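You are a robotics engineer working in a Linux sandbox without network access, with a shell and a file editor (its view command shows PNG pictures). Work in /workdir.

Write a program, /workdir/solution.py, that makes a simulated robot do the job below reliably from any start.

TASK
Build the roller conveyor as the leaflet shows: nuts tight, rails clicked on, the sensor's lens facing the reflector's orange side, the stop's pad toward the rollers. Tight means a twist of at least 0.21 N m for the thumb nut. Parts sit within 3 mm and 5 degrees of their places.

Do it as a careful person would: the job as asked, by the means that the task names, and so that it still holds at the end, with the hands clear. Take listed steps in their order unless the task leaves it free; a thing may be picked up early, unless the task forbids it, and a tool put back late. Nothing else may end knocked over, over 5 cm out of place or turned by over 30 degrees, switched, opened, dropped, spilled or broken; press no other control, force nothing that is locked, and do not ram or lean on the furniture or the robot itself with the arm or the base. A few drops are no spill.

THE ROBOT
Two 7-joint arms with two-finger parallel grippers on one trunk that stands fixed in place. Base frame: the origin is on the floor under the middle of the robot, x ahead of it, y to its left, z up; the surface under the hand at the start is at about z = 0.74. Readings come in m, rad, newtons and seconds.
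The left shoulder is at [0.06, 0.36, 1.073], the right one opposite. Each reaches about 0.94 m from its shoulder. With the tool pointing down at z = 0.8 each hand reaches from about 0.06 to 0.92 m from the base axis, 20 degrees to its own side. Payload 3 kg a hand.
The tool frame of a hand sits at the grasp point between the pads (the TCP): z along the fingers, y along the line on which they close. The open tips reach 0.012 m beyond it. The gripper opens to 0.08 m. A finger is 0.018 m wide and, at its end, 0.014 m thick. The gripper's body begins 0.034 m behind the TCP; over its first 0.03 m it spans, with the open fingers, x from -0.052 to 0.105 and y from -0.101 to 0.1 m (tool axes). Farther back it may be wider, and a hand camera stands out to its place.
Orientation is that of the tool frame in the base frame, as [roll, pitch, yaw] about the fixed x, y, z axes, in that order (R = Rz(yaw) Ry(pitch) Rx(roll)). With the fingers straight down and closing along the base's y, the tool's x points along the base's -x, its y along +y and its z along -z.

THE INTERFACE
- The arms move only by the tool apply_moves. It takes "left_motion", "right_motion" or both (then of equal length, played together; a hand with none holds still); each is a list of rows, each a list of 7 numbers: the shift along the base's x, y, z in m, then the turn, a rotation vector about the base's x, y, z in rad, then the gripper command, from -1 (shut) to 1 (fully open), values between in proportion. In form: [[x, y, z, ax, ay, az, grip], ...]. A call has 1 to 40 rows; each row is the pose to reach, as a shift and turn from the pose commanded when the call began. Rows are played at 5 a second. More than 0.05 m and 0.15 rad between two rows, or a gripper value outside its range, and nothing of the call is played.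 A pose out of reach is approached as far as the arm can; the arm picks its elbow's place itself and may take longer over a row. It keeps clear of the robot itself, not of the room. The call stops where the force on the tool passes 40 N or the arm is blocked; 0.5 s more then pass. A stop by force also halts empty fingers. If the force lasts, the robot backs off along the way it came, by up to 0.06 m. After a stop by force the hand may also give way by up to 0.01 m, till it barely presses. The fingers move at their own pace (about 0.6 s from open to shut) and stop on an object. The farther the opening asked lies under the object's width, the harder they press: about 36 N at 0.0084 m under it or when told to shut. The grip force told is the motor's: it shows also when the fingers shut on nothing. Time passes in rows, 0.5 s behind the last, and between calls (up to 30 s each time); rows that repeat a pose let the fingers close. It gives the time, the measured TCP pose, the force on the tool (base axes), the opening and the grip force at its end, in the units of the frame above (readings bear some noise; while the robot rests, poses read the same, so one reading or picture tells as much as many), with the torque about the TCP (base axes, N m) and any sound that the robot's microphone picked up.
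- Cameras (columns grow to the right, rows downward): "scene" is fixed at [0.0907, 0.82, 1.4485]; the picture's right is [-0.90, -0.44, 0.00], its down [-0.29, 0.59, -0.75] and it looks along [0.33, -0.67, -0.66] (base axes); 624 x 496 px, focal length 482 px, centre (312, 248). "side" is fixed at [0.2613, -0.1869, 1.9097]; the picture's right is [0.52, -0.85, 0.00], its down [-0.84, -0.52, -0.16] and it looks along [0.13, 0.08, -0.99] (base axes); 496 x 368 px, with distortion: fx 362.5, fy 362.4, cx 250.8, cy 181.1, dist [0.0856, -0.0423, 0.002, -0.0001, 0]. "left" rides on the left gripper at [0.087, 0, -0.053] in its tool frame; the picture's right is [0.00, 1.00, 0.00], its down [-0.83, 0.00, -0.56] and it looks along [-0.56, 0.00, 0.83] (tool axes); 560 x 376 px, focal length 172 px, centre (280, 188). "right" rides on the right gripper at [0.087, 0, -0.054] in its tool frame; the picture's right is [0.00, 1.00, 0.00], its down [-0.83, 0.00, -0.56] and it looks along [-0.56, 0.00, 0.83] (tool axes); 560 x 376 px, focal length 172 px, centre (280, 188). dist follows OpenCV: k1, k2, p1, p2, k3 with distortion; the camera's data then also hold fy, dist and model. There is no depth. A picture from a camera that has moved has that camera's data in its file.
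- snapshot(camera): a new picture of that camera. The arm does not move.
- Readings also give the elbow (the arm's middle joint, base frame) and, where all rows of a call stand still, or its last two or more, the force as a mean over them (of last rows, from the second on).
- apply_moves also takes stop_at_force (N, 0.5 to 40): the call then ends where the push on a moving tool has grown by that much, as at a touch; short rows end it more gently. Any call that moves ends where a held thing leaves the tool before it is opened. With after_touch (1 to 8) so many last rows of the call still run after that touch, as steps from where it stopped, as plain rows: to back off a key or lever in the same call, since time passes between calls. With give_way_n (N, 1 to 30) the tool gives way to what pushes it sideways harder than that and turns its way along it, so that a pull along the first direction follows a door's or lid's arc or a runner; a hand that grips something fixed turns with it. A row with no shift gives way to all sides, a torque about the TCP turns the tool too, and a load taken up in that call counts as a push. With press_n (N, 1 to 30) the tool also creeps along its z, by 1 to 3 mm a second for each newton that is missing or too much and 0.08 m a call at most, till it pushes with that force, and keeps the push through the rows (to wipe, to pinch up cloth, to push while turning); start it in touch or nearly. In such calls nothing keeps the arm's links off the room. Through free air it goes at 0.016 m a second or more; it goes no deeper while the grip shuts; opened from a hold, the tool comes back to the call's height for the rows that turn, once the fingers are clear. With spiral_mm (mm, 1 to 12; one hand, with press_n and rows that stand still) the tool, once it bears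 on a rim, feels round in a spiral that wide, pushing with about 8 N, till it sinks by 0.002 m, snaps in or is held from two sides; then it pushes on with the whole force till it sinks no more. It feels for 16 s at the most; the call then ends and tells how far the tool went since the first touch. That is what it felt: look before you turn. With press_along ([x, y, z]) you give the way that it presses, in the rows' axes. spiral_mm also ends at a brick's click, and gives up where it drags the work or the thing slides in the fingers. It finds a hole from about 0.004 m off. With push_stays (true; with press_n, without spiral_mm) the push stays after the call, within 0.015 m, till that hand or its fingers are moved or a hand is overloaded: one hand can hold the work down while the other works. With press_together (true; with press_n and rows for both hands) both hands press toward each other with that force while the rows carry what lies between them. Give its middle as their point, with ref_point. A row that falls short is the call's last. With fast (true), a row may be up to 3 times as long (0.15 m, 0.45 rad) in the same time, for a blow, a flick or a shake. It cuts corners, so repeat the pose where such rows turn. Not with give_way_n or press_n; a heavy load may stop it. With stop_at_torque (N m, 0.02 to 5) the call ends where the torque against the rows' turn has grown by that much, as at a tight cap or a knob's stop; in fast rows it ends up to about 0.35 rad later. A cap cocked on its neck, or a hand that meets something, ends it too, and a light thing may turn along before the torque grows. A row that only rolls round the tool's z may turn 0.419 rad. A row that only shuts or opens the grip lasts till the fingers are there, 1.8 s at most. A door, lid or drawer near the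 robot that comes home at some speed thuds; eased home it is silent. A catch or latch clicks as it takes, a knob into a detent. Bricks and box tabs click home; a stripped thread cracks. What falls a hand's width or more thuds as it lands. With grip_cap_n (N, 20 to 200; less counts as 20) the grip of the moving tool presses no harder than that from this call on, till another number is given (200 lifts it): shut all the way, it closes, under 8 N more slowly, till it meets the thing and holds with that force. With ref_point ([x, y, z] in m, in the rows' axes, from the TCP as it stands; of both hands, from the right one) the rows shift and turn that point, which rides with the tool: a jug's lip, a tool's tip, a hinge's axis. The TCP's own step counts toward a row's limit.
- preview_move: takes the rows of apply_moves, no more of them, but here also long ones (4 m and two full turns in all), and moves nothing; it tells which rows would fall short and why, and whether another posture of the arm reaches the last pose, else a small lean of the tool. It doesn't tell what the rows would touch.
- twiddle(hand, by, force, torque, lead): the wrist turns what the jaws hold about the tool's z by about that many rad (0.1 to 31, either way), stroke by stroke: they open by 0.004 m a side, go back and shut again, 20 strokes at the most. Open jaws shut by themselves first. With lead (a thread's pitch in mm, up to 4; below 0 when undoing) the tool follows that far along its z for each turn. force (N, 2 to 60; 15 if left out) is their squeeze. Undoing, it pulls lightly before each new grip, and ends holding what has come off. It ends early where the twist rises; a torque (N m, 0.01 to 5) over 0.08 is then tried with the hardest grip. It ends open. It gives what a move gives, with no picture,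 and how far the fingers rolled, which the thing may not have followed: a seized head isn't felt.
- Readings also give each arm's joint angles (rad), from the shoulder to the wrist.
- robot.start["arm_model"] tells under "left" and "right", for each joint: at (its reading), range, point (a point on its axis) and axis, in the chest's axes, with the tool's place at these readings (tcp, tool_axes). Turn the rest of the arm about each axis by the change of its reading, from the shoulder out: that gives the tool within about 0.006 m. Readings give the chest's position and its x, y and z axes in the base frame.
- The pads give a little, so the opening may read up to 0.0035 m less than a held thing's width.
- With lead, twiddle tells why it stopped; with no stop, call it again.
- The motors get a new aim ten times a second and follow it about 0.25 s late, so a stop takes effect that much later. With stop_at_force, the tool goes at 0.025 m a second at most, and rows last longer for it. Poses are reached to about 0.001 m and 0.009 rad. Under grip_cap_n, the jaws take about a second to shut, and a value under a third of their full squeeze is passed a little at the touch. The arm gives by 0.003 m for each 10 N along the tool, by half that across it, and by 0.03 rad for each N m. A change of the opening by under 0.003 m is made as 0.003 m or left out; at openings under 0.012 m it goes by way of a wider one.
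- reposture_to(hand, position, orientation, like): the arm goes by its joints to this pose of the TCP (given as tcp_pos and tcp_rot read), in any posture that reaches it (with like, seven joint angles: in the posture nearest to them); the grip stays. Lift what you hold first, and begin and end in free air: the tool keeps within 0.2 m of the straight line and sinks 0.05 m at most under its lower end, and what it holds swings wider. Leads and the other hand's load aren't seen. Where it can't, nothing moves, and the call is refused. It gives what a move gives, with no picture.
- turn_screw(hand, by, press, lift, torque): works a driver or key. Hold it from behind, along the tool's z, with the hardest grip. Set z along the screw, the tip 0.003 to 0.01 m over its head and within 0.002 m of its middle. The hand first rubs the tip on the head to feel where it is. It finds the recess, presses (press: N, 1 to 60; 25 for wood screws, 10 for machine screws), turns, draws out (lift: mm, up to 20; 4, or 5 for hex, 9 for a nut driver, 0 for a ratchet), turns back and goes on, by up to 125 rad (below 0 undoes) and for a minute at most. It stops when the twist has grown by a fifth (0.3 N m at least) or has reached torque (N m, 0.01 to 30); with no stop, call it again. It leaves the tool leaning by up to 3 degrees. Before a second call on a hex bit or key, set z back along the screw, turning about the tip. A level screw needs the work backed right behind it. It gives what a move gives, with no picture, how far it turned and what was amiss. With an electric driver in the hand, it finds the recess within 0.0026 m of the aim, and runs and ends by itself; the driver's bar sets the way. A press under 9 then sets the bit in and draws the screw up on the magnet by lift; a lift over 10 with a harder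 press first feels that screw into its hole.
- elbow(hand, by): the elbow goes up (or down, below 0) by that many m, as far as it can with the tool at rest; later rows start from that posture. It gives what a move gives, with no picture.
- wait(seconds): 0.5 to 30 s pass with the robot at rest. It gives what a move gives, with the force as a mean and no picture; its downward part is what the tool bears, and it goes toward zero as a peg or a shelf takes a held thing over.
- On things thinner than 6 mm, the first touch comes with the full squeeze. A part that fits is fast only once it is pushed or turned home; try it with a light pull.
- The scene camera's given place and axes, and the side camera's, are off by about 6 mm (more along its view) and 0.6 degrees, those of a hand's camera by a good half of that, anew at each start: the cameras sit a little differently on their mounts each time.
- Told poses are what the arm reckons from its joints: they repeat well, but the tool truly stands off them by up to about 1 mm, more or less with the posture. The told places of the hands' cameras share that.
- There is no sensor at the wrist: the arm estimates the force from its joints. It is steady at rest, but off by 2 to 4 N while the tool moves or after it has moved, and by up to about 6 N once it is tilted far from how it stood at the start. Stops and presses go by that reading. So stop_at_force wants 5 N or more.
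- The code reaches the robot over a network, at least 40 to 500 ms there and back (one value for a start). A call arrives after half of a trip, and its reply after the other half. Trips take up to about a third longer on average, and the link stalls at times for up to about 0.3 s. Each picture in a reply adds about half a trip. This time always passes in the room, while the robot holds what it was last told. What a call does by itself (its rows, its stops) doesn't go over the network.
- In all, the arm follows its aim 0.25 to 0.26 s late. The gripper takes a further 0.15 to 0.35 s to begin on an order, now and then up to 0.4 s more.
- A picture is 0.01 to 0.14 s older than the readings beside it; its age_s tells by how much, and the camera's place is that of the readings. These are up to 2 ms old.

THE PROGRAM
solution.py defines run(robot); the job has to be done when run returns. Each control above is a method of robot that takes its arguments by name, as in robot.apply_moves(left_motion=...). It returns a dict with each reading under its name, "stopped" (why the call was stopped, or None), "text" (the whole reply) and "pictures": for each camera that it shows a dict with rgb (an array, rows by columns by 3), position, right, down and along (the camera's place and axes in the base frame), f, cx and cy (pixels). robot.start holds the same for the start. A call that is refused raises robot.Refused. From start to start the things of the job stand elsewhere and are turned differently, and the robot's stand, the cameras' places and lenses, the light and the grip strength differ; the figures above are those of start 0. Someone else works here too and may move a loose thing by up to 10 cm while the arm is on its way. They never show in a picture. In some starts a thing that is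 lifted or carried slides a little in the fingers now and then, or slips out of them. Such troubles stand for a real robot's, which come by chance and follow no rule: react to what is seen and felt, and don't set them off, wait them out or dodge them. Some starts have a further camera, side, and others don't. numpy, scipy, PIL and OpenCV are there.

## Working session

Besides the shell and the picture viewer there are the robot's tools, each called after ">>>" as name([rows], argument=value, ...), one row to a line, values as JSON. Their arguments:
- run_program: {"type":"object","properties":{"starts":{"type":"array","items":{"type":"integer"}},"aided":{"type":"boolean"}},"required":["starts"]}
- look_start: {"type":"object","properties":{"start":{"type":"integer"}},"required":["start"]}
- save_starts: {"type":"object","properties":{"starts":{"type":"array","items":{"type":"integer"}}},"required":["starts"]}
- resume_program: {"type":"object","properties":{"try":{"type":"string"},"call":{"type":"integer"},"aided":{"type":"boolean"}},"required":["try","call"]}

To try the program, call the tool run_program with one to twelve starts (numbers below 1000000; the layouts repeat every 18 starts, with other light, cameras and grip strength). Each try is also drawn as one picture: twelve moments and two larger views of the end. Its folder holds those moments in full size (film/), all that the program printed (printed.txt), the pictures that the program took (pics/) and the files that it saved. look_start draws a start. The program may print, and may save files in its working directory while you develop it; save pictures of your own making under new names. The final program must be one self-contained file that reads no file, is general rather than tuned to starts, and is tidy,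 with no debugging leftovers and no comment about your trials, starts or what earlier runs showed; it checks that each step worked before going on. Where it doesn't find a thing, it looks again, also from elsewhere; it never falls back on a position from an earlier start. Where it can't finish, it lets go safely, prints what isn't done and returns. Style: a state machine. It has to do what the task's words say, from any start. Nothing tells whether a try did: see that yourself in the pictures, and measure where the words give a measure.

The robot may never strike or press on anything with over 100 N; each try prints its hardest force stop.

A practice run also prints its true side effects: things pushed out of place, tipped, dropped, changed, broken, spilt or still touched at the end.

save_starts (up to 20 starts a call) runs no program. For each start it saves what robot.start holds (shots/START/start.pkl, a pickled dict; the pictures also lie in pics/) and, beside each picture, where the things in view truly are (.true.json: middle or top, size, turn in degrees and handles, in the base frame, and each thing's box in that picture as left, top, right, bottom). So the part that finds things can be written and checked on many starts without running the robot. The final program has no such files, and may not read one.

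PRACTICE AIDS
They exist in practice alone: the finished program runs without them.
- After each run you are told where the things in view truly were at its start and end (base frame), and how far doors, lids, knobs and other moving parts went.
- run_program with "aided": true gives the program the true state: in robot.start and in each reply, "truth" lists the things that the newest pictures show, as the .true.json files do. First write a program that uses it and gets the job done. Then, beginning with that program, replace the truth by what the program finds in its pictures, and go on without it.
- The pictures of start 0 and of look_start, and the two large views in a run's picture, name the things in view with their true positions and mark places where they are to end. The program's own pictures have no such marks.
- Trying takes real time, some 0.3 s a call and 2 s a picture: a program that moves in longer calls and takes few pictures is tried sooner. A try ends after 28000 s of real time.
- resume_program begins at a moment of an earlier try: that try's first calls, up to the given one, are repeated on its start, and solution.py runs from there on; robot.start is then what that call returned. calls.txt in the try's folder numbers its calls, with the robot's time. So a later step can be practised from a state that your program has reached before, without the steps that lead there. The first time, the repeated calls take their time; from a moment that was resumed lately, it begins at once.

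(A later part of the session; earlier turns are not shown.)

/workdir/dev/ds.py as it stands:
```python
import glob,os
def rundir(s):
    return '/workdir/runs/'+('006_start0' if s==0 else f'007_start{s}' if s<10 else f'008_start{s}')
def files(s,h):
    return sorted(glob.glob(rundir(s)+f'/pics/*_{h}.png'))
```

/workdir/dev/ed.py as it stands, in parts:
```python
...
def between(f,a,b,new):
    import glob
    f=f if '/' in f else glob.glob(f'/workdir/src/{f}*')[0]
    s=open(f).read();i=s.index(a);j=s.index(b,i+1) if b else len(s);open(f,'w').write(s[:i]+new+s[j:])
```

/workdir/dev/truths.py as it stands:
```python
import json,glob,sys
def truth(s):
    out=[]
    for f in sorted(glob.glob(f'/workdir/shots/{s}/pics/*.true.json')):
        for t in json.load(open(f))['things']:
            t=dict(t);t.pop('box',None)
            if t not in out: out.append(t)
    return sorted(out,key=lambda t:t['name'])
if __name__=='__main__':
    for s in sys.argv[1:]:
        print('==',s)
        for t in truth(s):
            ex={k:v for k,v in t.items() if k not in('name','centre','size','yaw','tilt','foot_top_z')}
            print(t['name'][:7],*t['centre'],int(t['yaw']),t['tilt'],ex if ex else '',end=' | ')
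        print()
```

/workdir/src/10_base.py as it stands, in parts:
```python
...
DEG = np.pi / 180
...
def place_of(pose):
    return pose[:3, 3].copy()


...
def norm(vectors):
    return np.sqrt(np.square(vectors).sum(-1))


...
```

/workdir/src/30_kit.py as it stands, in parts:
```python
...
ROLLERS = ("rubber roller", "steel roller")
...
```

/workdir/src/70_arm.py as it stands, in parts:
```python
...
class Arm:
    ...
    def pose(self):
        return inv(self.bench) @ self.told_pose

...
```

```bash
cd /workdir; cat dev/patch.py; cat dev/rl.py; cat dev/t39.py
```

```text
# ================= DEV ONLY =================
import pickle,time,re,traceback,builtins,base64,zlib
np.set_printoptions(precision=1,suppress=True,linewidth=200)
_L=[];_S={'n':0,'pic':0,'truth':None,'b':None,'clock':0,'rec':[],'snaps':{}}
_NAMES={'side frame':'frame','thumb nut':'nut','guide rail':'rail','light sensor':'sensor','end stop':'stop'}
_CENTRE={'frame':(0,-27.5,26),'sensor':(2.5,0,42),'reflector':(0,0,42),'stop':(3,0,35)}
def _log(*a):
    _L.append(' '.join(map(str,a)))
def print(*a):
    _log('PRINT',*a);_S.setdefault('prints',[]).append('#%d '%_S['n']+' '.join(map(str,a))[:110])
def _terr(kind,pose):
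    if not _S['truth']: return ''
    b=_S['b'];o=np.round(b.arms[0].bench[:3,3]/10)*10;o[2]=752.7
    c=apply(pose,_CENTRE.get(kind,(0,0,0)))
    T=[(c-(np.multiply(t['centre'],1000)-o),t) for t in _S['truth'] if _NAMES.get(t['name'],t['name'])==kind]
    if not T: return 'notruth'
    e,t=min(T,key=lambda p:norm(p[0]));return 'terr%s yaw%s tilt%s'%(e,t['yaw'],t['tilt'])
def _pt(p): return '%s y%.1f t%.1f'%(p[:3,3],yaw_of(p)/DEG,np.arccos(np.clip(p[2,2],-1,1))/DEG)
def _tt(p): return _pt(p@DOWN)
def _g(a,b): return gap_between(a,b)/(1,1,1,DEG,DEG,DEG)
def _wrap(cls,name):
    def deco(f):
        o=getattr(cls,name)
        def g(self,*a,**k): return f(o,self,*a,**k)
        g.__name__=name;setattr(cls,name,g)
    return deco
@_wrap(Arm,'call')
def _(o,self,control,**k):
    r=o(self,control,**k);_S['n']+=1;_S['clock']=r.get('clock',_S['clock'])
    if r.get('pictures'): _S['pic']+=1;_S['truth']=r.get('truth');_S['truth']=_S['truth']['things'] if isinstance(_S['truth'],dict) else _S['truth']
    if self.hand+'_joint angles' in r: _S['rec'].append(('joints',_S['n'],self.hand,r[self.hand+'_joint angles'],self.told_pose,r[self.hand+'_elbow']))
    if control=='reposture_to': _log('   REPOSTURE')
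    if control=='twiddle': _log('   twiddle',r.get('fingers rolled'),r.get('strokes'),r['stopped'],'T',r[self.hand+'_wrist_torque'])
    elif control=='preview_move':
        if 'fall short' in r['text']: _log('   preview',r['text'][:200])
    elif r.get('stopped') or r.get('heard'): _log('   #%d'%_S['n'],'STOP',str(r.get('stopped'))[:90],'heard',r.get('heard'),'F',r[self.hand+'_ft_force'],_tt(self.pose))
    return r
@_wrap(Arm,'look')
def _(o,self):
    v=o(self);v.n=_S['n'];_S['rec'].append(('view',v.n,self.hand,v.told_tool,v.opening,_S['truth']));return v
@_wrap(Arm,'feel')
def _(o,self,goal,*a,**k):
    r=o(self,goal,*a,**k);_log('   feel #%d left %.1f'%(_S['n'],r),'err',_g(goal,self.pose),'F',self.readings[self.hand+'_ft_force'],'w%.1f'%self.width);return r
@_wrap(Arm,'bear_down')
def _(o,self,*a,**k):
    p=self.pose;t=_S['clock'];r=o(self,*a,**k);_log('   spiral',_g(p,self.pose),'%.0fs'%(_S['clock']-t),self.readings['stopped']);return r
@_wrap(World,'sighting')
def _(o,self,part,views,doubt):
    r=o(self,part,views,doubt);_log('   sight',part.kind,[v.n for v in views],'m%.2f'%r.merit,_pt(r.pose),'d',_g(part.pose,r.pose),_terr(r.kind,r.pose))
    _S['rec'].append(('sight',_S['state'],part.kind,part.pose,[v.n for v in views],doubt,r.pose,r.merit,[(p.kind,p.pose) for p in self.parts if p is not part]));return r
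@_wrap(World,'find_missing')
def _(o,self,views,area,heights,*a):
    n=list(self.parts);t=time.process_time();o(self,views,area,heights,*a)
    _S['rec'].append(('find',[v.n for v in views],area,heights,[(p.kind,p.pose) for p in n]))
    for p in self.parts:
        if p not in n: _log('   found',p.kind,'m%.2f'%p.merit,_pt(p.pose),_terr(p.kind,p.pose))
    _log('   missing',{k:self.missing(k) for k in STOCK if self.missing(k)},'%.0fs'%(time.process_time()-t))
@_wrap(Planner,'next_step')
def _(o,self,job):
    t=time.process_time();st=o(self,job)
    if isinstance(st,Move):
        g=grasps_of(st.part.kind)[st.grasp]
        _log('== #%d t%d'%(_S['n'],_S['clock']),job.name,'|',st.part.kind,'fit' if st.job else 'ASIDE',st.arm.hand,_tt(st.part.pose@st.spin@g.tool),st.opening,'->',_tt(st.goal@g.tool),st.release,'cost %.1f'%st.cost,'%.0fs'%(time.process_time()-t))
    else: _log('== #%d t%d'%(_S['n'],_S['clock']),job.name,type(st).__name__,getattr(st,'way',''),st.arm.hand,_tt(st.tool if isinstance(st,Fastening) else st.pick),'%.1f'%st.cost)
    return st
def _snapshot(b):
    w=b.world
    return dict(parts=[(p.kind,p.pose.tolist(),float(p.merit)) for p in w.parts],jobs=[(w.parts.index(j.part) if j.part else None,bool(j.fast)) for j in w.jobs],
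      leaflet={k:v.tolist() for k,v in w.leaflet.__dict__.items()},clutter={k:v.tolist() for k,v in w.clutter.__dict__.items()},
      arms=[(a.bench.tolist(),a.mount.tolist(),a.told_aim.tolist(),float(a.opening)) for a in b.arms],busy=b.arms.index(b.planner.busy) if b.planner.busy else 0)
def _restore(b,d):
    w=b.world;w.parts=[Part(k,np.array(p),m) for k,p,m in d['parts']]
    for j,(i,f) in zip(w.jobs,d['jobs']): j.part,j.fast=None if i is None else w.parts[i],f
    w.leaflet,w.clutter=(Boxes.join([Boxes(**{k:np.array(v) for k,v in d[n].items()})] if d[n]['halves'] else []) for n in('leaflet','clutter'))
    for a,(be,m,t,op) in zip(b.arms,d['arms']): a.bench,a.mount,a.told_aim,a.opening=np.array(be),np.array(m),np.array(t),op
    b.planner.busy=b.arms[d['busy']];b.ready=True
def _state(name):
    @_wrap(Builder,name)
    def _(o,self):
        _S['b']=self;_S['state']=name
        if name=='find_plate' and RESUME and not self.ready:
            d=min(RESUME,key=lambda d:abs(d['clock']-self.arms[0].readings['clock']));_restore(self,d);_S['n']=d['n'];return self.choose
        if name=='choose':
            _S['snaps'][_S['n']]=dict(_snapshot(self),n=_S['n'],clock=_S['clock']);_log('.. choose #%d'%_S['n'],*[np.array(self.arms[0].readings[h+'_joint angles']) for h in HANDS])
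            if len(_S['snaps'])>STEPS or time.time()-_S['t0']>LIMIT: _log('DEV STOP');return None
        if name in('put_back','put_down','unwind','search','search_table','recover','inspect','take_stock','retire'): _log(' >',name,'#%d'%_S['n'])
        h=self.held;r=o(self)
        if name=='grasp': _log('   grip w%.1f'%self.step.arm.width,'g',self.step.arm.readings[self.step.arm.hand+'_finger_force'])
        if name=='align':
            k=self.step.part.kind;a=self.step.arm
            _log('   align #%d'%_S['n'],'held d',_g(h,self.held),'drift',_g(self.step.goal,self.target@self.held),'prior',_terr(k,a.pose@h),'post',_terr(k,inv(self.target@self.held@inv(self.step.goal))@a.pose@self.held).split('yaw')[0])
            _S['rec'].append(('align',k,_S['n'],h,self.held,self.step.goal,self.target,bool(self.step.job),[(p.kind,p.pose) for p in self.world.parts]))
        return r
for _n in 'find_plate calibrate take_stock search search_table choose approach grasp carry align set_down release check screw press inspect recover back_away retire put_back put_down unwind nudge'.split():
    if hasattr(Builder,_n): _state(_n)
_run=run
def run(robot):
    _S['t0']=time.time()
    try: _run(robot)
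    except BaseException: _log(traceback.format_exc());builtins.print(traceback.format_exc()[-600:])
    builtins.print('calls',_S['n'],'pics',_S['pic'],'sim',_S['clock'],'real %.0f cpu %.0f'%(time.time()-_S['t0'],time.process_time()),len(_S.get('prints',[]))-1,'fails',*_S.get('prints',[])[-1:])
    open('log.txt','w').write('\n'.join(_L)+'\n')
    pickle.dump(dict(rec=_S['rec'],snaps=_S['snaps'],cal={a.hand:(a.bench,a.mount) for a in _S['b'].arms}),open('rec.pkl','wb'))
from lib import *
class Run:
    def __init__(s,name):
        s.dir=glob.glob('/workdir/runs/'+name.replace('_','_start'))[0];s.name=name
        d=pickle.load(open(s.dir+'/rec.pkl','rb'));s.rec,s.cal,s.snaps=d['rec'],d['cal'],d['snaps']
        s.v={r[1]:r for r in s.rec if r[0]=='view'};s.start=int(name.split('_')[1]);s.o=np.array((*PLATES[s.start%18],752.7))
        s.files=dict(zip(s.v,sorted(glob.glob(s.dir+'/pics/*.png'),key=lambda f:int(os.path.basename(f).split('_')[0]))[-len(s.v):]))
    @functools.lru_cache(maxsize=40)
    def view(s,n):
        _,_,h,tool,op,truth=s.v[n]
        v=View(loadpic(s.files[n]),tool,op,*s.cal[h]);v.n=n;v.truth=truth;v.hand=h;return v
    def of(s,tag): return [r[1:] for r in s.rec if r[0]==tag]
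    def truth(s,n,kind,near):
        T=[(np.multiply(t['centre'],1000)-s.o,t['yaw'],t['tilt']) for t in s.v[n][5] or [] if NAMES.get(t['name'],t['name'])==kind]
        return min(T,key=lambda t:norm(t[0]-near)) if T else None
    def world(s,n):
        d=s.snaps[max(k for k in s.snaps if k<=n)];w=World();w.parts=[Part(k,np.array(p),m) for k,p,m in d['parts']]
        for j,(i,f) in zip(w.jobs,d['jobs']): j.part,j.fast=None if i is None else w.parts[i],f
        w.leaflet,w.clutter=(Boxes.join([Boxes(**{k:np.array(v) for k,v in d[n].items()})] if d[n]['halves'] else []) for n in('leaflet','clutter'))
        return w
def runs(*batches): return [Run(os.path.basename(os.path.dirname(f)).replace('_start','_')) for b in batches for f in sorted(glob.glob(f'/workdir/runs/{b}_start*/rec.pkl'))]
def known(parts): return Boxes.join([FIXTURES]+[Part(k,p).boxes for k,p in parts])
CENTRE={'frame':(0,-27.5,26),'sensor':(2.5,0,42),'reflector':(0,0,42),'stop':(3,0,35)}
def gd(a,b): return gap_between(a,b)/(1,1,1,DEG,DEG,DEG)
from rl import *
for r in runs('018','019','020','022','024'):
    for kind,n,h0,h1,goal,target,job,parts in r.of('align'):
        if n not in r.v or not r.v[n][5]: continue
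        tool=inv(r.cal[r.v[n][2]][0])@r.v[n][3]
        c0,c1=(apply(tool@h,CENTRE.get(kind,(0,0,0))) for h in (h0,h1))
        t=r.truth(n,kind,c0)
        if t and 3.5<norm(t[0]-c0)<45: print(r.name,n,kind,'slide',(t[0]-c0).round(1),'left',(t[0]-c1).round(1),'tilt',t[2],'est %.0f'%(tilt_of(tool@h1)/DEG))
print(sum(len(r.of('align')) for r in runs('018','019','020','022','024')))
```

```bash
cd /workdir; grep -n "" runs/027_start39/log.txt | sed -n '1,6p' | cut -c1-200; n=$(grep -n "steel roller does not go" runs/027_start39/log.txt | head -1 | cut -d: -f1); sed -n "$((n-40)),$((n+12))p" runs/027_start39/log.txt | sed -E 's/ +/ /g' | cut -c1-190
```

```text
1:PRINT calibrate: the arms do not agree on where the plate is
2: > recover #52
3: > take_stock #104
4:   found frame m0.51 [  3.3 234.2 -12.7] y-176.6 t0.0 terr[-0.4 -0.6  0.2] yaw-176.0 tilt0
5:   found frame m0.49 [ 13.5 387.9 -13. ] y-154.5 t0.5 terr[-0.3 -0.5  0. ] yaw-154.0 tilt0
6:   found rail m0.63 [ -12.2 -424.8   -3.2] y1.0 t0.9 terr[ 27.8 -39.8   0.5] yaw0.0 tilt0
 feel #319 left 0.5 err [ 0.1 0.1 0.5 -0. -0.2 -0.2] F [-0.1, -0.8, -1.0] w19.0
 sight steel roller [322] m0.34 [ 0.4 52.1 35. ] y-0.0 t0.2 d [ 0.4 -0.4 -0. 0. 0.2 -0. ] terr[ 0.4 0.1 -0.3] yaw-90.0 tilt19
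.. choose #322 [ 0.1 0.8 0.4 1.6 -0.5 1. -2.4] [-0.3 -0.7 -0.2 2.8 -0.1 1.1 -0.3]
== #322 t812 steel roller in slot 5 | steel roller fit right [ -24.5 -288.1 12.9] y43.3 t0.6 34 -> [-0. 17.5 59.5] y0.0 t0.0 24 cost 2.0 4s
 sight steel roller [327, 329] m0.31 [ -24.3 -287.5 3. ] y42.8 t0.7 d [ 0.3 0.7 0.1 -0.1 0.1 -0.5] terr[ 0.7 0.5 -0.3] yaw133.0 tilt26
 feel #331 left 0.1 err [-0. -0.1 0.1 0.2 -0.1 -0.2] F [0.6, -1.5, -0.2] w33.7
 grip w18.7 g 35.4
 align #334 held d [ 0.7 0.4 0.4 -0. -0.7 -0.1] drift [ 0. 0.1 0. 0. 0. -0. ] prior terr[ 0.8 -0.1 -0.1] yaw90.0 tilt26 post terr[ 0.1 0.1 -0.5] 
 feel #336 left -0.4 err [-0. -0.1 -0.4 -0.2 -0.1 -0.1] F [-1.0, -0.5, -0.7] w18.7
 sight steel roller [339] m0.34 [ 5.8 17.9 34.9] y0.5 t0.0 d [ 5.8 0.4 -0.1 0. -0. 0.5] terr[ 5.8 0.9 -0.4] yaw90.0 tilt30
.. choose #339 [-0.5 -0.7 0.1 2.8 0.1 1.1 -0.5] [ 0.6 1. 0. 1. -0. 1.1 0.6]
 > search #339
 sight steel roller [342, 344, 346] m0.43 [-0.4 17.7 34.9] y-0.2 t0.2 d [-0.4 0.2 -0.1 -0. 0.2 -0.2] terr[-0.4 0.7 -0.4] yaw90.0 tilt30
 missing {} 13s
.. choose #346 [-0.1 0.8 0.5 1.5 -0.3 1. 0.5] [-0. -0.8 -0.4 2.8 -0.3 1.1 -0.2]
== #346 t861 steel roller in slot 3 | steel roller fit right [-207.8 -412.4 4.4] y98.0 t0.2 34 -> [ 0. -52.5 56.5] y180.0 t0.0 24 cost 1.6 3s
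 sight steel roller [350, 352] m0.46 [-207.3 -412.1 -2.7] y98.2 t0.5 d [ 0.5 0.4 -0.1 -0.4 -0. 0.2] terr[ 0.7 0.9 -0. ] yaw-172.0 tilt116
 feel #354 left 0.1 err [ 0.4 -0.2 0.1 0. -0.2 0. ] F [0.5, 0.0, -0.4] w33.7
 grip w19.0 g 35.1
 align #357 held d [ 0.9 -0.6 0.2 0. -0.5 0.2] drift [-0.4 -0.3 1.1 0.4 -0.2 0.2] prior terr[-1.1 0.2 0.2] yaw-91.0 tilt117 post terr[ 0.3 1.3 -1.1] 
 feel #359 left -0.5 err [ 0. -0. -0.5 0.2 0.2 0.1] F [2.1, 1.2, -0.7] w19.0
 sight steel roller [362] m0.31 [ -3.8 -53.1 35.2] y-0.2 t0.6 d [-3.8 -0.6 0.2 0. 0.6 -0.2] terr[-3.8 -0.1 -0.1] yaw-90.0 tilt120
.. choose #362 [-0.6 -0.7 0.1 2.8 0.1 1.1 -0.5] [ 0.5 0.9 0. 1.4 -0. 0.9 -2.6]
 > search #362
 sight steel roller [365, 367, 369] m0.26 [ -0.2 -52.9 34.6] y-0.3 t0.1 d [-0.2 -0.4 -0.4 -0. -0.1 -0.3] terr[-0.2 0.1 -0.7] yaw-90.0 tilt120
 found steel roller m0.22 [-156.2 -99.9 2.8] y90.9 t0.3 terr[-156.2 -46.9 -32.5] yaw-90.0 tilt120
 missing {} 13s
 sight sensor [371, 373, 375] m0.26 [-205.1 55.2 -12.8] y-161.2 t0.1 d [ 0. 0.2 -0.2 0.1 -0.1 -0.4] terr[-0.5 0.3 -0.1] yaw109.0 tilt0
 sight reflector [371, 373, 375] m0.36 [-220.3 -69.2 -12.9] y-161.5 t0.1 d [-0.1 0.3 -0.5 0.1 0. -0.2] terr[-0.4 -0.3 -0.2] yaw-71.0 tilt0
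 sight steel roller [371, 373, 375] m0.08 [-158. -116.2 2.3] y86.8 t0.7 d [ -1.7 -16.2 -0.6 -0.9 0. -4.1] terr[-158. -63.2 -33. ] yaw-90.0 tilt120
 found steel roller m0.23 [ -0.8 -57. 34.6] y-4.6 t0.8 terr[-0.8 -4. -0.7] yaw-90.0 tilt120
 missing {} 13s
.. choose #375 [-0.6 -0.7 0.1 2.8 0.1 1.1 -0.5] [ 1.1 0.7 -0.5 1.7 0.5 0.9 0.4]
== #376 t937 steel roller in slot 3 | steel roller fit right [ 143.9 -154.7 10.6] y158.3 t13.8 34 -> [-16.4 -52.5 59.2] y180.0 t14.0 24 cost 3.6 1s
 sight steel roller [378, 380] m0.39 [ 158.9 -158.2 -0.1] y159.7 t4.2 d [-0.2 0.3 0.1 -0.1 -0.2 -0.2] terr[ 0.9 -0.2 0.6] yaw-110.0 tilt6
 feel #382 left 0.5 err [ 0.1 0.2 0.6 0. -0.2 -0.1] F [1.0, 1.6, 1.2] w34.0
 grip w18.7 g 34.5
 align #385 held d [ 1.1 -0.8 0.4 -0. -0.7 0.3] drift [-0.7 0.2 0.5 -0. -0.2 0.1] prior terr[-1. -0.4 -1.1] yaw-90.0 tilt7 post terr[ 0.9 0.1 -1.7] 
 feel #387 left 4.1 err [ 0.8 0.6 4.1 0.4 0. -0.1] F [-0.6, 1.4, 5.0] w18.7
 spiral [ -2.3 -12.6 0.2 -0.3 -0.4 1.8] 10s None
PRINT set_down: the steel roller does not go into its place
 > recover #388
 > put_back #388
 align #392 held d [ 2.2 1.1 0.6 -0. -0.9 -0.1] drift [ 0. 0. 0. -0. 0. -0.] prior terr[ 2.1 -1.2 -1. ] yaw90.0 tilt2 post terr[-0.2 -0.2 -1.3] 
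 feel #394 left 3.2 err [ 1.1 0.8 3.2 -0. -0.3 -0.5] F [-0.9, -0.8, 6.5] w18.7
 sight steel roller [397] m0.38 [ 45.9 -488.8 -2.9] y-0.8 t10.0 d [ 0.9 1.2 -0.2 -0. -0.6 -0.7] terr[-0.1 0.2 -0.2] yaw90.0 tilt4
.. choose #397 [-0.6 -0.7 0.2 2.8 0.1 1.1 -0.5] [ 0.3 1.1 -0.6 1.1 0.4 1.3 -0.2]
 > search #397
 sight steel roller [399, 401, 403] m0.19 [ 0.9 -57.2 34.5] y-5.2 t0.5 d [ 1.7 -0.2 -0.1 -0. -0.3 -0.6] terr[-0.1 -4.2 -0.8] yaw-93.0 tilt90
 sight steel roller [399, 401, 403] m0.27 [ 1.2 -53.4 34.6] y0.0 t0.9 d [ 1.2 -0.9 -0.4 -0. -0.9 0. ] terr[ 0.2 -0.4 -0.7] yaw-93.0 tilt90
 missing {} 11s
.. choose #403 [-0.6 -0.7 0.2 2.8 0.1 1.1 -0.5] [ 0.9 1. -0.5 1.1 0.4 1. 0.4]
== #404 t1009 steel roller in slot 3 | steel roller fit right [ 45.8 -488.8 7.1] y-0.7 t0.6 34 -> [ -0. -52.5 59.5] y0.0 t0.0 24 cost 1.3 1s
```

```bash
cd /workdir; cat src/50_fit.py; cat src/45_plate.py
```

```text
# ---------------------------------------------------------------- fitting a shape to pictures

class Outline:
    """The points on a shape's edges that one view shows, and what the picture holds across them."""

    def __init__(self, solids, pose, view, others):
        eye = apply(inv(pose), view.eye)
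        edges = [solid.edges(eye) for solid in solids]
        counts = [len(rows) for rows in edges]
        colour = np.repeat([solid.colour for solid in solids], counts)
        point, along, one, two = np.concatenate(edges).transpose(1, 0, 2)
        facing = np.array([((eye - point) * face).sum(1) > 0 for face in (one, two)])
        placed, outward, own = apply(pose, point), one + two, boxes_of(solids)
        # Edges are judged in groups: either end, either side of the main solid, either side of the rest.
        side = (outward @ np.cross(eye, EX) > 0) + np.where(np.arange(len(point)) < len(edges[0]), 2, 4)
        group = np.where(abs(along[:, 0]) > 0.7, side, point[:, 0] > 0)
        keep = np.flatnonzero(facing.any(0) & view.shows(placed))
        for face, other in ((one, two), (two, one)):
            keep = keep[~own.hold(point[keep] + 0.3 * face[keep] - 0.1 * other[keep])]
        keep = keep[~own.hide(point[keep] + 0.2 * outward[keep], eye) & ~others.grown(-1).hide(placed[keep], view.eye)]
        self.view, self.points, self.colour = view, placed[keep], colour[keep]
        self.pixels = view.project(self.points)
        along, outward = (view.project(self.points + 0.1 * way[keep] @ pose[:3, :3].T) - self.pixels
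                          for way in (along, outward))
        self.across = unit(along[:, ::-1] * (1, -1))
        self.across *= np.where((self.across * outward).sum(1) < 0, -1, 1)[:, None]
        self.bounding, self.group = ~facing.all(0)[keep], group[keep]
        self.weight = np.where(self.bounding, 1, 0.4) * np.minimum(10 * norm(along), 1.5)
        self.scale = view.focal / view.depth(self.points)
        # The flanks of a shiny drum mirror the ground, so it may look that much slimmer.
        self.flank = np.repeat([solid.flank for solid in solids], counts)[keep] * self.scale * (self.group > 1)

    def evidence(self, offsets):
        """Edge strength at these offsets (pixels) across the outline, and its worth given the colour inside."""
        across = self.across[:, None]
        pixels = self.pixels[:, None] + offsets[..., None] * across
        strength = self.view.sharpness(pixels, across)
        worth = strength / (strength + 0.015)
        for name in set(self.colour) - {"metal"}:
            mine = (self.colour == name) & self.bounding
            if name == "gleam":
                mine &= self.scale.max() < 2
                pace = (across * self.scale[:, None, None])[mine]
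                inside, outside = (np.mean([self.view.sharpness(pixels[mine] + k * pace, across[mine]) for k in ks], 0)
                                   for ks in (np.arange(-13, -2.9, 1.25), np.arange(1, 6.1, 1.25)))
                worth[mine] *= (inside / (inside + outside + 0.005)) ** 2 * 1.5
            else:
                inside, outside = (sample(self.view.colours[name], (pixels + k * across)[mine]) for k in (-2, 2.5))
                worth[mine] *= (0.05 + 0.95 * inside) * (1 - (0.15 if name == "white" else 0.5) * outside)
        return strength, worth

    def matches(self, reach):
        """For each point, the offsets of the picture's edges within reach (mm) and their worth."""
        count = int(min(reach * self.scale.max(), 24)) + 3
        offsets = np.arange(-count, count + 1.0)
        strength, worth = self.evidence(offsets)
        before, here, after = strength[:, :-2], strength[:, 1:-1], strength[:, 2:]
        peak = (here > before) & (here >= after)
        exact = offsets[1:-1] + np.where(peak, 0.5 * (before - after) / (before + after - 2 * here - 1e-9), 0)
        worth = worth[:, 1:-1] * peak * here / (ndimage.maximum_filter1d(here, 7) + 1e-9)
        return np.c_[exact, exact + self.flank[:, None]], np.c_[worth, worth * (self.flank[:, None] > 0) * 0.9]


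class HoleMarks:
    """The holes of a sieve that one view shows; each counts as a level and an upright piece of edge."""

    def __init__(self, sieve, pose, view, others):
        holes = apply(pose, sieve.holes)
        dots = dark_dots(view, apply(pose, sieve.face), 330)
        distance, nearest = cKDTree(holes).query(dots)
        keep = (distance < 4.5) & (unit(view.eye - dots) @ pose[:3, 2] > 0.45)
        keep[keep] = ~others.grown(2).hide(dots[keep] + 6 * unit(view.eye - dots[keep]), view.eye)
        self.view, self.points = view, np.tile(holes[nearest[keep]], (2, 1))
        self.pixels = view.project(self.points)
        self.across = np.repeat(np.eye(2), keep.sum(), 0)
        self.offsets = ((np.tile(view.project(dots[keep]), (2, 1)) - self.pixels) * self.across).sum(1)
        self.weight, self.group = np.ones(len(self.points)), np.full(len(self.points), 6)
        self.scale = view.focal / view.depth(self.points)

    def matches(self, reach):
        return self.offsets[:, None], np.ones((len(self.offsets), 1))


def leverage_of(line, origin):
    """How far each of the points moves across its edge for each unit of a nudge."""
    moves = [np.broadcast_to(way, line.points.shape) for way in np.eye(3)]
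    moves += [np.cross(way, line.points - origin) for way in np.eye(3)]
    return np.transpose([((line.view.project(line.points + 1e-4 * move) - line.pixels) * line.across).sum(1) * 1e4
                         for move in moves])


def outlines(solids, pose, views, others):
    return [line for view in views if len((line := Outline(solids, pose, view, others)).points) > 4]


def hole_marks(solids, pose, views, others):
    others = Boxes.join([others, boxes_of(solids).moved(pose)])
    return [HoleMarks(solid, pose, view, others) for solid in solids if isinstance(solid, Sieve) for view in views]


def fit(solids, pose, views, others, leeway, reaches, pivot=np.eye(4)):
    """The pose near the given one whose edges lie best on those of the views.

    leeway: how far it may plausibly be off along and about the axes of the pivot, a frame on the shape (mm, degrees).
    """
    first = pose @ pivot
    restraint = np.kron(np.eye(2), first[:3, :3].T) / (np.array(leeway) * (1, 1, 1, DEG, DEG, DEG))[:, None]
    restraint = restraint.T @ restraint
    for reach in reaches:
        lines = [(line, leverage_of(line, place_of(pose @ pivot)), *line.matches(2 * reach))
                 for line in outlines(solids, pose, views, others) + hole_marks(solids, pose, views, others)]
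        step = np.zeros(6)
        for blur in reach * np.array([1, 0.8, 0.6, 0.5, 0.4]):
            normal, pull = restraint.copy(), -restraint @ gap_between(first, pose @ pivot)
            for line, leverage, offsets, worth in lines:
                width = np.maximum(blur * line.scale, 0.6)
                trust = worth ** 2 * np.exp(-0.5 * ((offsets - (leverage @ step)[:, None]) / width[:, None]) ** 2)
                total = trust.sum(1) + 1e-9
                weighted = leverage.T * line.weight * total / (total + 0.1) / (2 * width ** 2)
                normal += weighted @ leverage
                pull += weighted @ ((trust * offsets).sum(1) / total)
            step = np.linalg.solve(normal, pull)
        pose = nudged(pose @ pivot, step) @ inv(pivot)
    return pose


def hunt(solids, pose, views, others, leeway, pivot=np.eye(4)):
    """Like fit, but rough and over a wider range: an evolutionary search that is not misled by the nearest edge."""
    lines = outlines(solids, pose, views, others)
    if not lines:
        return pose
    reach, fields = 20, []
    for line in lines:
        offsets, worth = line.matches(2.5 * max(leeway[:3]))
        field = np.zeros((len(offsets), 4 * reach + 1), np.float32)
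        rows, columns = np.nonzero(worth * (abs(offsets) < reach - 2))
        field[rows, np.int32((2 * (offsets[rows, columns] + reach)).round())] = worth[rows, columns]
        fields.append(np.max([np.roll(field, k, 1) * np.exp(-k * k / 7) for k in range(-3, 4)], 0))
    field = np.concatenate(fields)
    leverage = np.float32(np.concatenate([leverage_of(line, place_of(pose @ pivot)) for line in lines]))
    weights = np.float32(np.concatenate([np.eye(6)[line.group] * line.weight[:, None] for line in lines]))
    spread_by = (np.array(leeway) * (1, 1, 1, DEG, DEG, DEG))[:, None] * np.kron(np.eye(2), (pose @ pivot)[:3, :3].T)
    chance, kept = np.random.default_rng(len(field)), np.zeros((1, 6))
    for size in (1.0, 0.4, 1.0, 0.3, 0.6, 0.2, 0.08):
        changes = chance.normal(0, size, (500, 6)) * (chance.random((500, 6)) < 0.5)
        changes = changes[changes.any(1)]
        trials = np.r_[kept, chance.choice(kept, len(changes)) + changes]
        columns = np.clip(np.float32(2 * trials @ spread_by) @ leverage.T + 2 * reach + 0.5, 0, 4 * reach)
        support = field.take(np.int32(columns) + np.arange(0, field.size, field.shape[1])) @ weights + 0.4
        kept = trials[np.argsort(0.02 * (trials ** 2).sum(1) - np.log(support).mean(1))[:30]]
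    return nudged(pose @ pivot, kept[0] @ spread_by) @ inv(pivot)


def edge_support(solids, pose, views, others):
    """The share of the shape's visible edges that the views bear out, lengthwise and crosswise ones alike."""
    borne, total = np.full(7, 0.4), np.full(7, 2.0)
    for line in outlines(solids, pose, views, others) + hole_marks(solids, pose, views, others):
        offsets, worth = line.matches(1)
        slack = np.maximum(0.7 * line.scale, 0.8)[:, None]
        borne += np.bincount(line.group, line.weight * (worth * np.exp(-0.5 * (offsets / slack) ** 2)).max(1), 7)
        total += np.bincount(line.group, line.weight, 7)
    return np.exp(np.average(np.log(borne / total), weights=np.sqrt(total - 1.99)))


def colour_support(solids, pose, views, others):
    """How well the views bear out the least convincing of the shape's colours; a hidden one is left in doubt."""
    own = boxes_of(solids).moved(pose)
    colour = np.repeat([solid.colour for solid in solids], [len(solid.boxes.halves) for solid in solids])
    tally = {name: np.array([12.0, 20.0]) for name in (set(colour) - {"metal"}) or {"metal"}}
    for view in views:
        corners = np.clip(view.project(own.corners().reshape(-1, 3)), 0, view.rgb.shape[1::-1])
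        size = np.ptp(corners, axis=0)
        pixels = corners.min(0) + size * level_grid((0.02, 0.02), (1, 1), 0, 0.04).reshape(-1, 3)[:, :2]
        rays = view.rays(pixels + np.array([[[1.5, 0]], [[-0.75, 1.3]], [[-0.75, -1.3]]]))
        entries = np.array([own.entries(view.eye, bundle) for bundle in rays])
        names, distance = colour[entries.argmin(1)], entries.min(1)
        inner = np.flatnonzero(np.isfinite(distance).all(0) & (names == names[0]).all(0))
        inner = inner[np.ptp(distance[:, inner], axis=0) < 5 * distance[0, inner] / view.focal]
        surface = view.eye + rays[0, inner] * distance[0, inner, None]
        seen = inner[view.shows(surface) & ~others.hide(surface, view.eye)]
        for name in tally:
            values = sample(view.colours[name], pixels[seen][names[0, seen] == name])
            tally[name] += np.array([values.sum(), len(values)]) * min(size.prod() / len(pixels), 6)
    return min(matched / area for matched, area in tally.values())


def streak_support(pose, views, others):
    """How clearly the views show the lengthwise streaks of a shiny roller in this pose."""
    borne, total = 0.2, 0.4
    for view in views:
        side = unit(np.cross(apply(inv(pose), view.eye), EX))
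        along, across = np.meshgrid(np.arange(-31.5, 32, 1.5), np.arange(-7.5, 8, 1.5))
        skin = apply(pose, np.stack([along, across, np.sqrt(100 - across ** 2)], -1) @ [EX, side, np.cross(EX, side)])
        hidden = others.hide((skin + 14 * unit(view.eye - skin)).reshape(-1, 3), view.eye).reshape(along.shape)
        shown = (view.shows(skin) & ~hidden).all(0)
        if shown.sum() > 9:
            grey = sample(view.grey, view.project(skin[:, shown])) / view.white.mean()
            streaks, specks = abs(grey[3:] - grey[:-3]).mean(), abs(grey[:, 3:] - grey[:, :-3]).mean()
            # From very near, the roller mirrors the things round it as specks.
            close = norm(view.eye - place_of(pose)) < CLOSE_UP
            borne += shown.mean() * ramp(streaks / (specks + 0.04), 1, 2 if close else 4)
            total += shown.mean()
    return min(1, 1.15 * borne / total)


# ---------------------------------------------------------------- the plate's hole grid

def dark_dots(view, grid, farthest):
    """The middles of small dark spots on a plane that is given as a grid of points 1 mm apart."""
    image = cv2.GaussianBlur(sample(view.grey, view.project(grid)), (0, 0), 0.7)
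    filled = cv2.morphologyEx(image, cv2.MORPH_CLOSE, cv2.getStructuringElement(cv2.MORPH_ELLIPSE, (9, 9)))
    depth = cv2.GaussianBlur((filled - image) / (filled + 8), (0, 0), 1.4)
    usable = cv2.erode(np.uint8(view.shows(grid) & (norm(grid - view.eye) < farthest)), np.ones((11, 11)),
                       borderValue=0)
    i, j = np.nonzero((depth == ndimage.maximum_filter(depth, 9)) & (depth > 0.05) & (usable > 0))
    points = grid[i, j]
    for di, dj in ((1, 0), (0, 1)):
        before, after = depth[i - di, j - dj], depth[i + di, j + dj]
        part = 0.5 * (before - after) / (before + after - 2 * depth[i, j] - 1e-9)
        points = points + part[:, None] * (grid[di, dj] - grid[0, 0])
    return points


def grid_members(points):
    """The points that have neighbours one pitch away at right angles, and four times the grid's angle."""
    pairs = cKDTree(points).query_pairs(PITCH * 1.13, output_type="ndarray")
    pairs = pairs[norm(points[pairs[:, 0]] - points[pairs[:, 1]]) > PITCH * 0.88]
    steps = points[pairs[:, 0]] - points[pairs[:, 1]]
    votes = np.zeros(len(points), complex)
    for ends in pairs.T:
        np.add.at(votes, ends, np.exp(4j * np.arctan2(steps[:, 1], steps[:, 0])))
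    return points[abs(votes) > 2.5], votes[abs(votes) > 2.5]


def locate_plate(views):
    """The plate's rough pose, as the place of its size that holds the most grid holes; or None."""
    grid = level_grid((200, -550), (1000, 550), 0, 1.0)
    found = [grid_members(dark_dots(view, grid, 480)) for view in views]
    points, votes = (np.concatenate(column) for column in zip(*found))
    if len(points) < 80:
        return None
    likely = np.linspace(-np.pi, np.pi, 180)
    yaw = likely[np.exp(20 * np.cos(np.angle(votes) - likely[:, None])).sum(1).argmax()] / 4
    points = points[np.cos(np.angle(votes) - 4 * yaw) > 0.95]
    frame = flat(*np.median(points, 0), yaw)
    grid = apply(frame, level_grid((-400, -500), (400, 500), 0, 1.0))
    tally = sum(view.shows(grid) & (norm(grid - view.eye) < 480) for view in views) * -0.25 / PITCH ** 2
    local = apply(inv(frame), points)
    tally += np.histogram2d(local[:, 0], local[:, 1], tally.shape, ((-400, 400), (-500, 500)))[0]
    size = np.int32(PLATE_HOLES[::-1] * PITCH)
    merit = 2 * cv2.boxFilter(tally, -1, size, normalize=False) - cv2.boxFilter(tally, -1, size + 50, normalize=False)
    return flat(*grid[np.unravel_index(merit.argmax(), merit.shape)], yaw) if merit.max() > 30 else None


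def number_holes(view):
    """Pixels of the plate's holes and their places on the grid, right up to whole pitches; or None."""
    points = dark_dots(view, level_grid((-150, -235), (150, 235), 0, 1.0), 330)
    members = grid_members(points)[0][:, :2]
    if len(members) < 40:
        return None
    phases = np.exp(2j * np.pi * members / PITCH)
    agreement = ((norm(members[:, None] - members) < 40) @ phases * phases.conj()).real.sum(1)
    seed = members[(agreement - norm(members) / 20).argmax()]
    mapping = np.array([[1, 0, -seed[0]], [0, 1, -seed[1]], [0, 0, PITCH]])
    for radius, slack in ((30, 0.25), (50, 0.12), (80, 0.12), (130, 0.1), (200, 0.1), (500, 0.08), (500, 0.07)):
        places = cv2.perspectiveTransform(points[None, :, :2], mapping)[0]
        good = (norm(points[:, :2] - seed) < radius) & (norm(places - places.round()) < slack)
        mapping = cv2.findHomography(points[good, :2], places[good].round())[0] if good.sum() > 8 else None
        if mapping is None:
            return None
    return view.project(points[good]), np.c_[places[good].round() * PITCH, np.zeros(good.sum())]


def calibrate(views, bench):
    """The bench frame and the camera's mount that fit the holes in all these views; or None."""
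    found = [(view, *holes) for view in views if (holes := number_holes(view)) and len(holes[0]) > 100]
    # Only views that lean differently tell the plate's height from the camera's.
    if len(found) < 4 or np.ptp([view.tool[2, 0] for view, _, _ in found]) < 0.3:
        return None
    # Each view tells where its camera stands up to whole pitches; one mount offset suits them all.
    offsets = np.array(list(itertools.product(np.arange(-14, 14.1, 0.7), np.arange(-14, 14.1, 0.7), range(-22, 23))))
    shifts = np.array([apply(view.pose, offsets) - apply(inv(view.resect(places, pixels)[1]), view.eye)
                       for view, pixels, places in found])
    phases = np.exp(2j * np.pi * shifts[..., :2] / PITCH).mean(0)
    best = (abs(phases).sum(1) - shifts[..., 2].var(0) / 12 - (norm(offsets) / 80) ** 2).argmax()
    origin = np.angle(phases[best]) / (2 * np.pi) * PITCH
    for (_, _, places), moved in zip(found, shifts[:, best]):
        places[:, :2] += np.round((moved[:2] - origin) / PITCH) * PITCH
    # The plate's middle is where its outline takes in the most holes and the fewest places without one.
    holes = np.concatenate([places for _, _, places in found])
    lattice = level_grid((-16 * PITCH, -22 * PITCH), (16 * PITCH, 22 * PITCH), 0, PITCH).reshape(-1, 3)
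    watched = sum(view.shows(lattice) & (norm(lattice - view.eye) < 280) for view, _, _ in found)
    middles = (np.array(list(itertools.product(range(-5, 6), repeat=2))) + (PLATE_HOLES - 1) % 2 / 2) * PITCH
    inside = (abs(np.r_[holes, lattice][:, :2] - middles[:, None]) < PLATE_HOLES * PITCH / 2).all(2)
    merit = inside @ np.r_[np.ones(len(holes)), -0.3 * watched]
    if np.diff(np.sort(merit))[-1] < 4:
        return None
    middle = np.r_[middles[merit.argmax()], 0]

    def misfit(values):
        errors = [values[9:11] * 2000]
        for view, pixels, places in found:
            camera = inv(bench @ nudged(np.eye(4), values[6:])) @ view.told @ nudged(np.eye(4), values[:6])
            local = apply(inv(camera), places - middle)
            errors.append((view.centre + view.focal * local[:, :2] / local[:, 2:] - pixels).ravel())
        return np.concatenate(errors)

    first = np.r_[offsets[best], 0, 0, 0, origin + middle[:2], shifts[:, best, 2].mean(), 0, 0, 0]
    fitted = least_squares(misfit, first, loss="soft_l1", f_scale=0.3, x_scale="jac")
    if np.median(abs(fitted.fun)) > 0.5:
        return None
    return bench @ nudged(np.eye(4), fitted.x[6:]), nudged(np.eye(4), fitted.x[:6])
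```

```bash
cd /workdir/dev; cat > e.py <<'EOF'
from ed import *
between('30','        off = place_of(part.pose) - place_of(self.seat)','    @property\n    def done','''        off, axes = place_of(part.pose) - place_of(self.seat), np.diag(part.pose.T @ self.seat)[:3]
        if self.kind == "nut":
            return norm(off[:2]) < 3 and off[2] < self.drop + 2.5 and axes[2] > np.cos(8 * DEG)
        if self.kind in ROLLERS:
            # A roller cannot lie this near its seat without hanging in both slots.
            return (abs(off) < (8, 7, 4)).all() and abs(axes[0]) > np.cos(8 * DEG)
        return norm(off) < 3 and (abs(axes[0]) if self.kind == "rail" else axes.min()) > np.cos(5 * DEG)

''')
EOF
cat ed.py; cat build.py; cat lib.py | head -30
```

```text
def sub(f,a,b,n=1):
    import glob
    f=f if '/' in f else glob.glob(f'/workdir/src/{f}*')[0]
    s=open(f).read();assert a in s,(f,a);open(f,'w').write(s.replace(a,b,n))
def between(f,a,b,new):
    import glob
    f=f if '/' in f else glob.glob(f'/workdir/src/{f}*')[0]
    s=open(f).read();i=s.index(a);j=s.index(b,i+1) if b else len(s);open(f,'w').write(s[:i]+new+s[j:])
import sys,glob,pickle,argparse
p=argparse.ArgumentParser();p.add_argument('--final',action='store_true');p.add_argument('--steps',type=int,default=999);p.add_argument('--limit',type=int,default=5400);p.add_argument('--resume',nargs='*',default=[]);p.add_argument('--extra')
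a=p.parse_args()
s=''.join(open(f).read() for f in sorted(glob.glob('/workdir/src/*.py')))
if not a.final:
    R=[pickle.load(open(f'/workdir/runs/{r.split(":")[0]}/rec.pkl','rb'))['snaps'][int(r.split(':')[1])] for r in a.resume]
    s+=f'\nRESUME={R!r}\nSTEPS={a.steps}\nLIMIT={a.limit}\n'+open('/workdir/dev/patch.py').read()+(open(a.extra).read() if a.extra else '')
compile(s,'solution.py','exec');open('/workdir/solution.py','w').write(s);print(len(s.split('\n')),'lines')
import os;os.environ["OPENBLAS_NUM_THREADS"]="1"
import glob,os,sys,json,pickle,time
from PIL import Image
for _f in sorted(glob.glob('/workdir/src/*.py')):
    exec(compile(open(_f).read(),_f,'exec'),globals())
from ds import *
from truths import truth
np.set_printoptions(precision=2,suppress=True,linewidth=200)
PLATES=[(500,-30),(600,-30),(600,20),(700,70),(650,-30),(650,70),(550,120),(500,120),(600,170),(600,120),(550,170),(700,-30),(600,70),(500,20),(650,-30),(650,120),(550,120),(500,70)]
def loadpic(path):
    p=json.load(open(path.replace('.png','.json')));p['rgb']=np.array(Image.open(path).convert('RGB'));return p
def nominal(s,h):
    d=pickle.load(open(f'/workdir/shots/{s}/start.pkl','rb'))
    T=shift(*np.multiply(d[h+'_tcp_pos'],1000));T[:3,:3]=Rotation.from_euler('xyz',d[h+'_tcp_rot']).as_matrix()
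    return inv(T)@told_camera(d['pictures'][h])
def mkview(f,s,bench=None,mount=None,opening=80):
    h='left' if 'left' in f else 'right';p=loadpic(f)
    if bench is None: bench,mount=pickle.load(open('/workdir/dev/cal.pkl','rb'))[s,h]
    v=View(p,told_camera(p)@inv(nominal(s,h)),opening,bench,mount);v.file=f;v.hand=h
    return v
def save(rows,out='a.png',scale=1):
    rows=[[np.uint8(np.clip(i if i.ndim==3 else np.dstack([i]*3),0,255)) for i in r] for r in rows]
    W=max(sum(i.shape[1]+4 for i in r) for r in rows);H=sum(max(i.shape[0] for i in r)+4 for r in rows)
    M=np.zeros((H,W,3),np.uint8);y=0
    for r in rows:
        x=0
        for i in r: M[y:y+i.shape[0],x:x+i.shape[1]]=i;x+=i.shape[1]+4
        y+=max(i.shape[0] for i in r)+4
    if scale!=1: M=cv2.resize(M,None,fx=scale,fy=scale,interpolation=cv2.INTER_AREA if scale<1 else cv2.INTER_CUBIC)
    Image.fromarray(M).save('/workdir/v/'+out)
```

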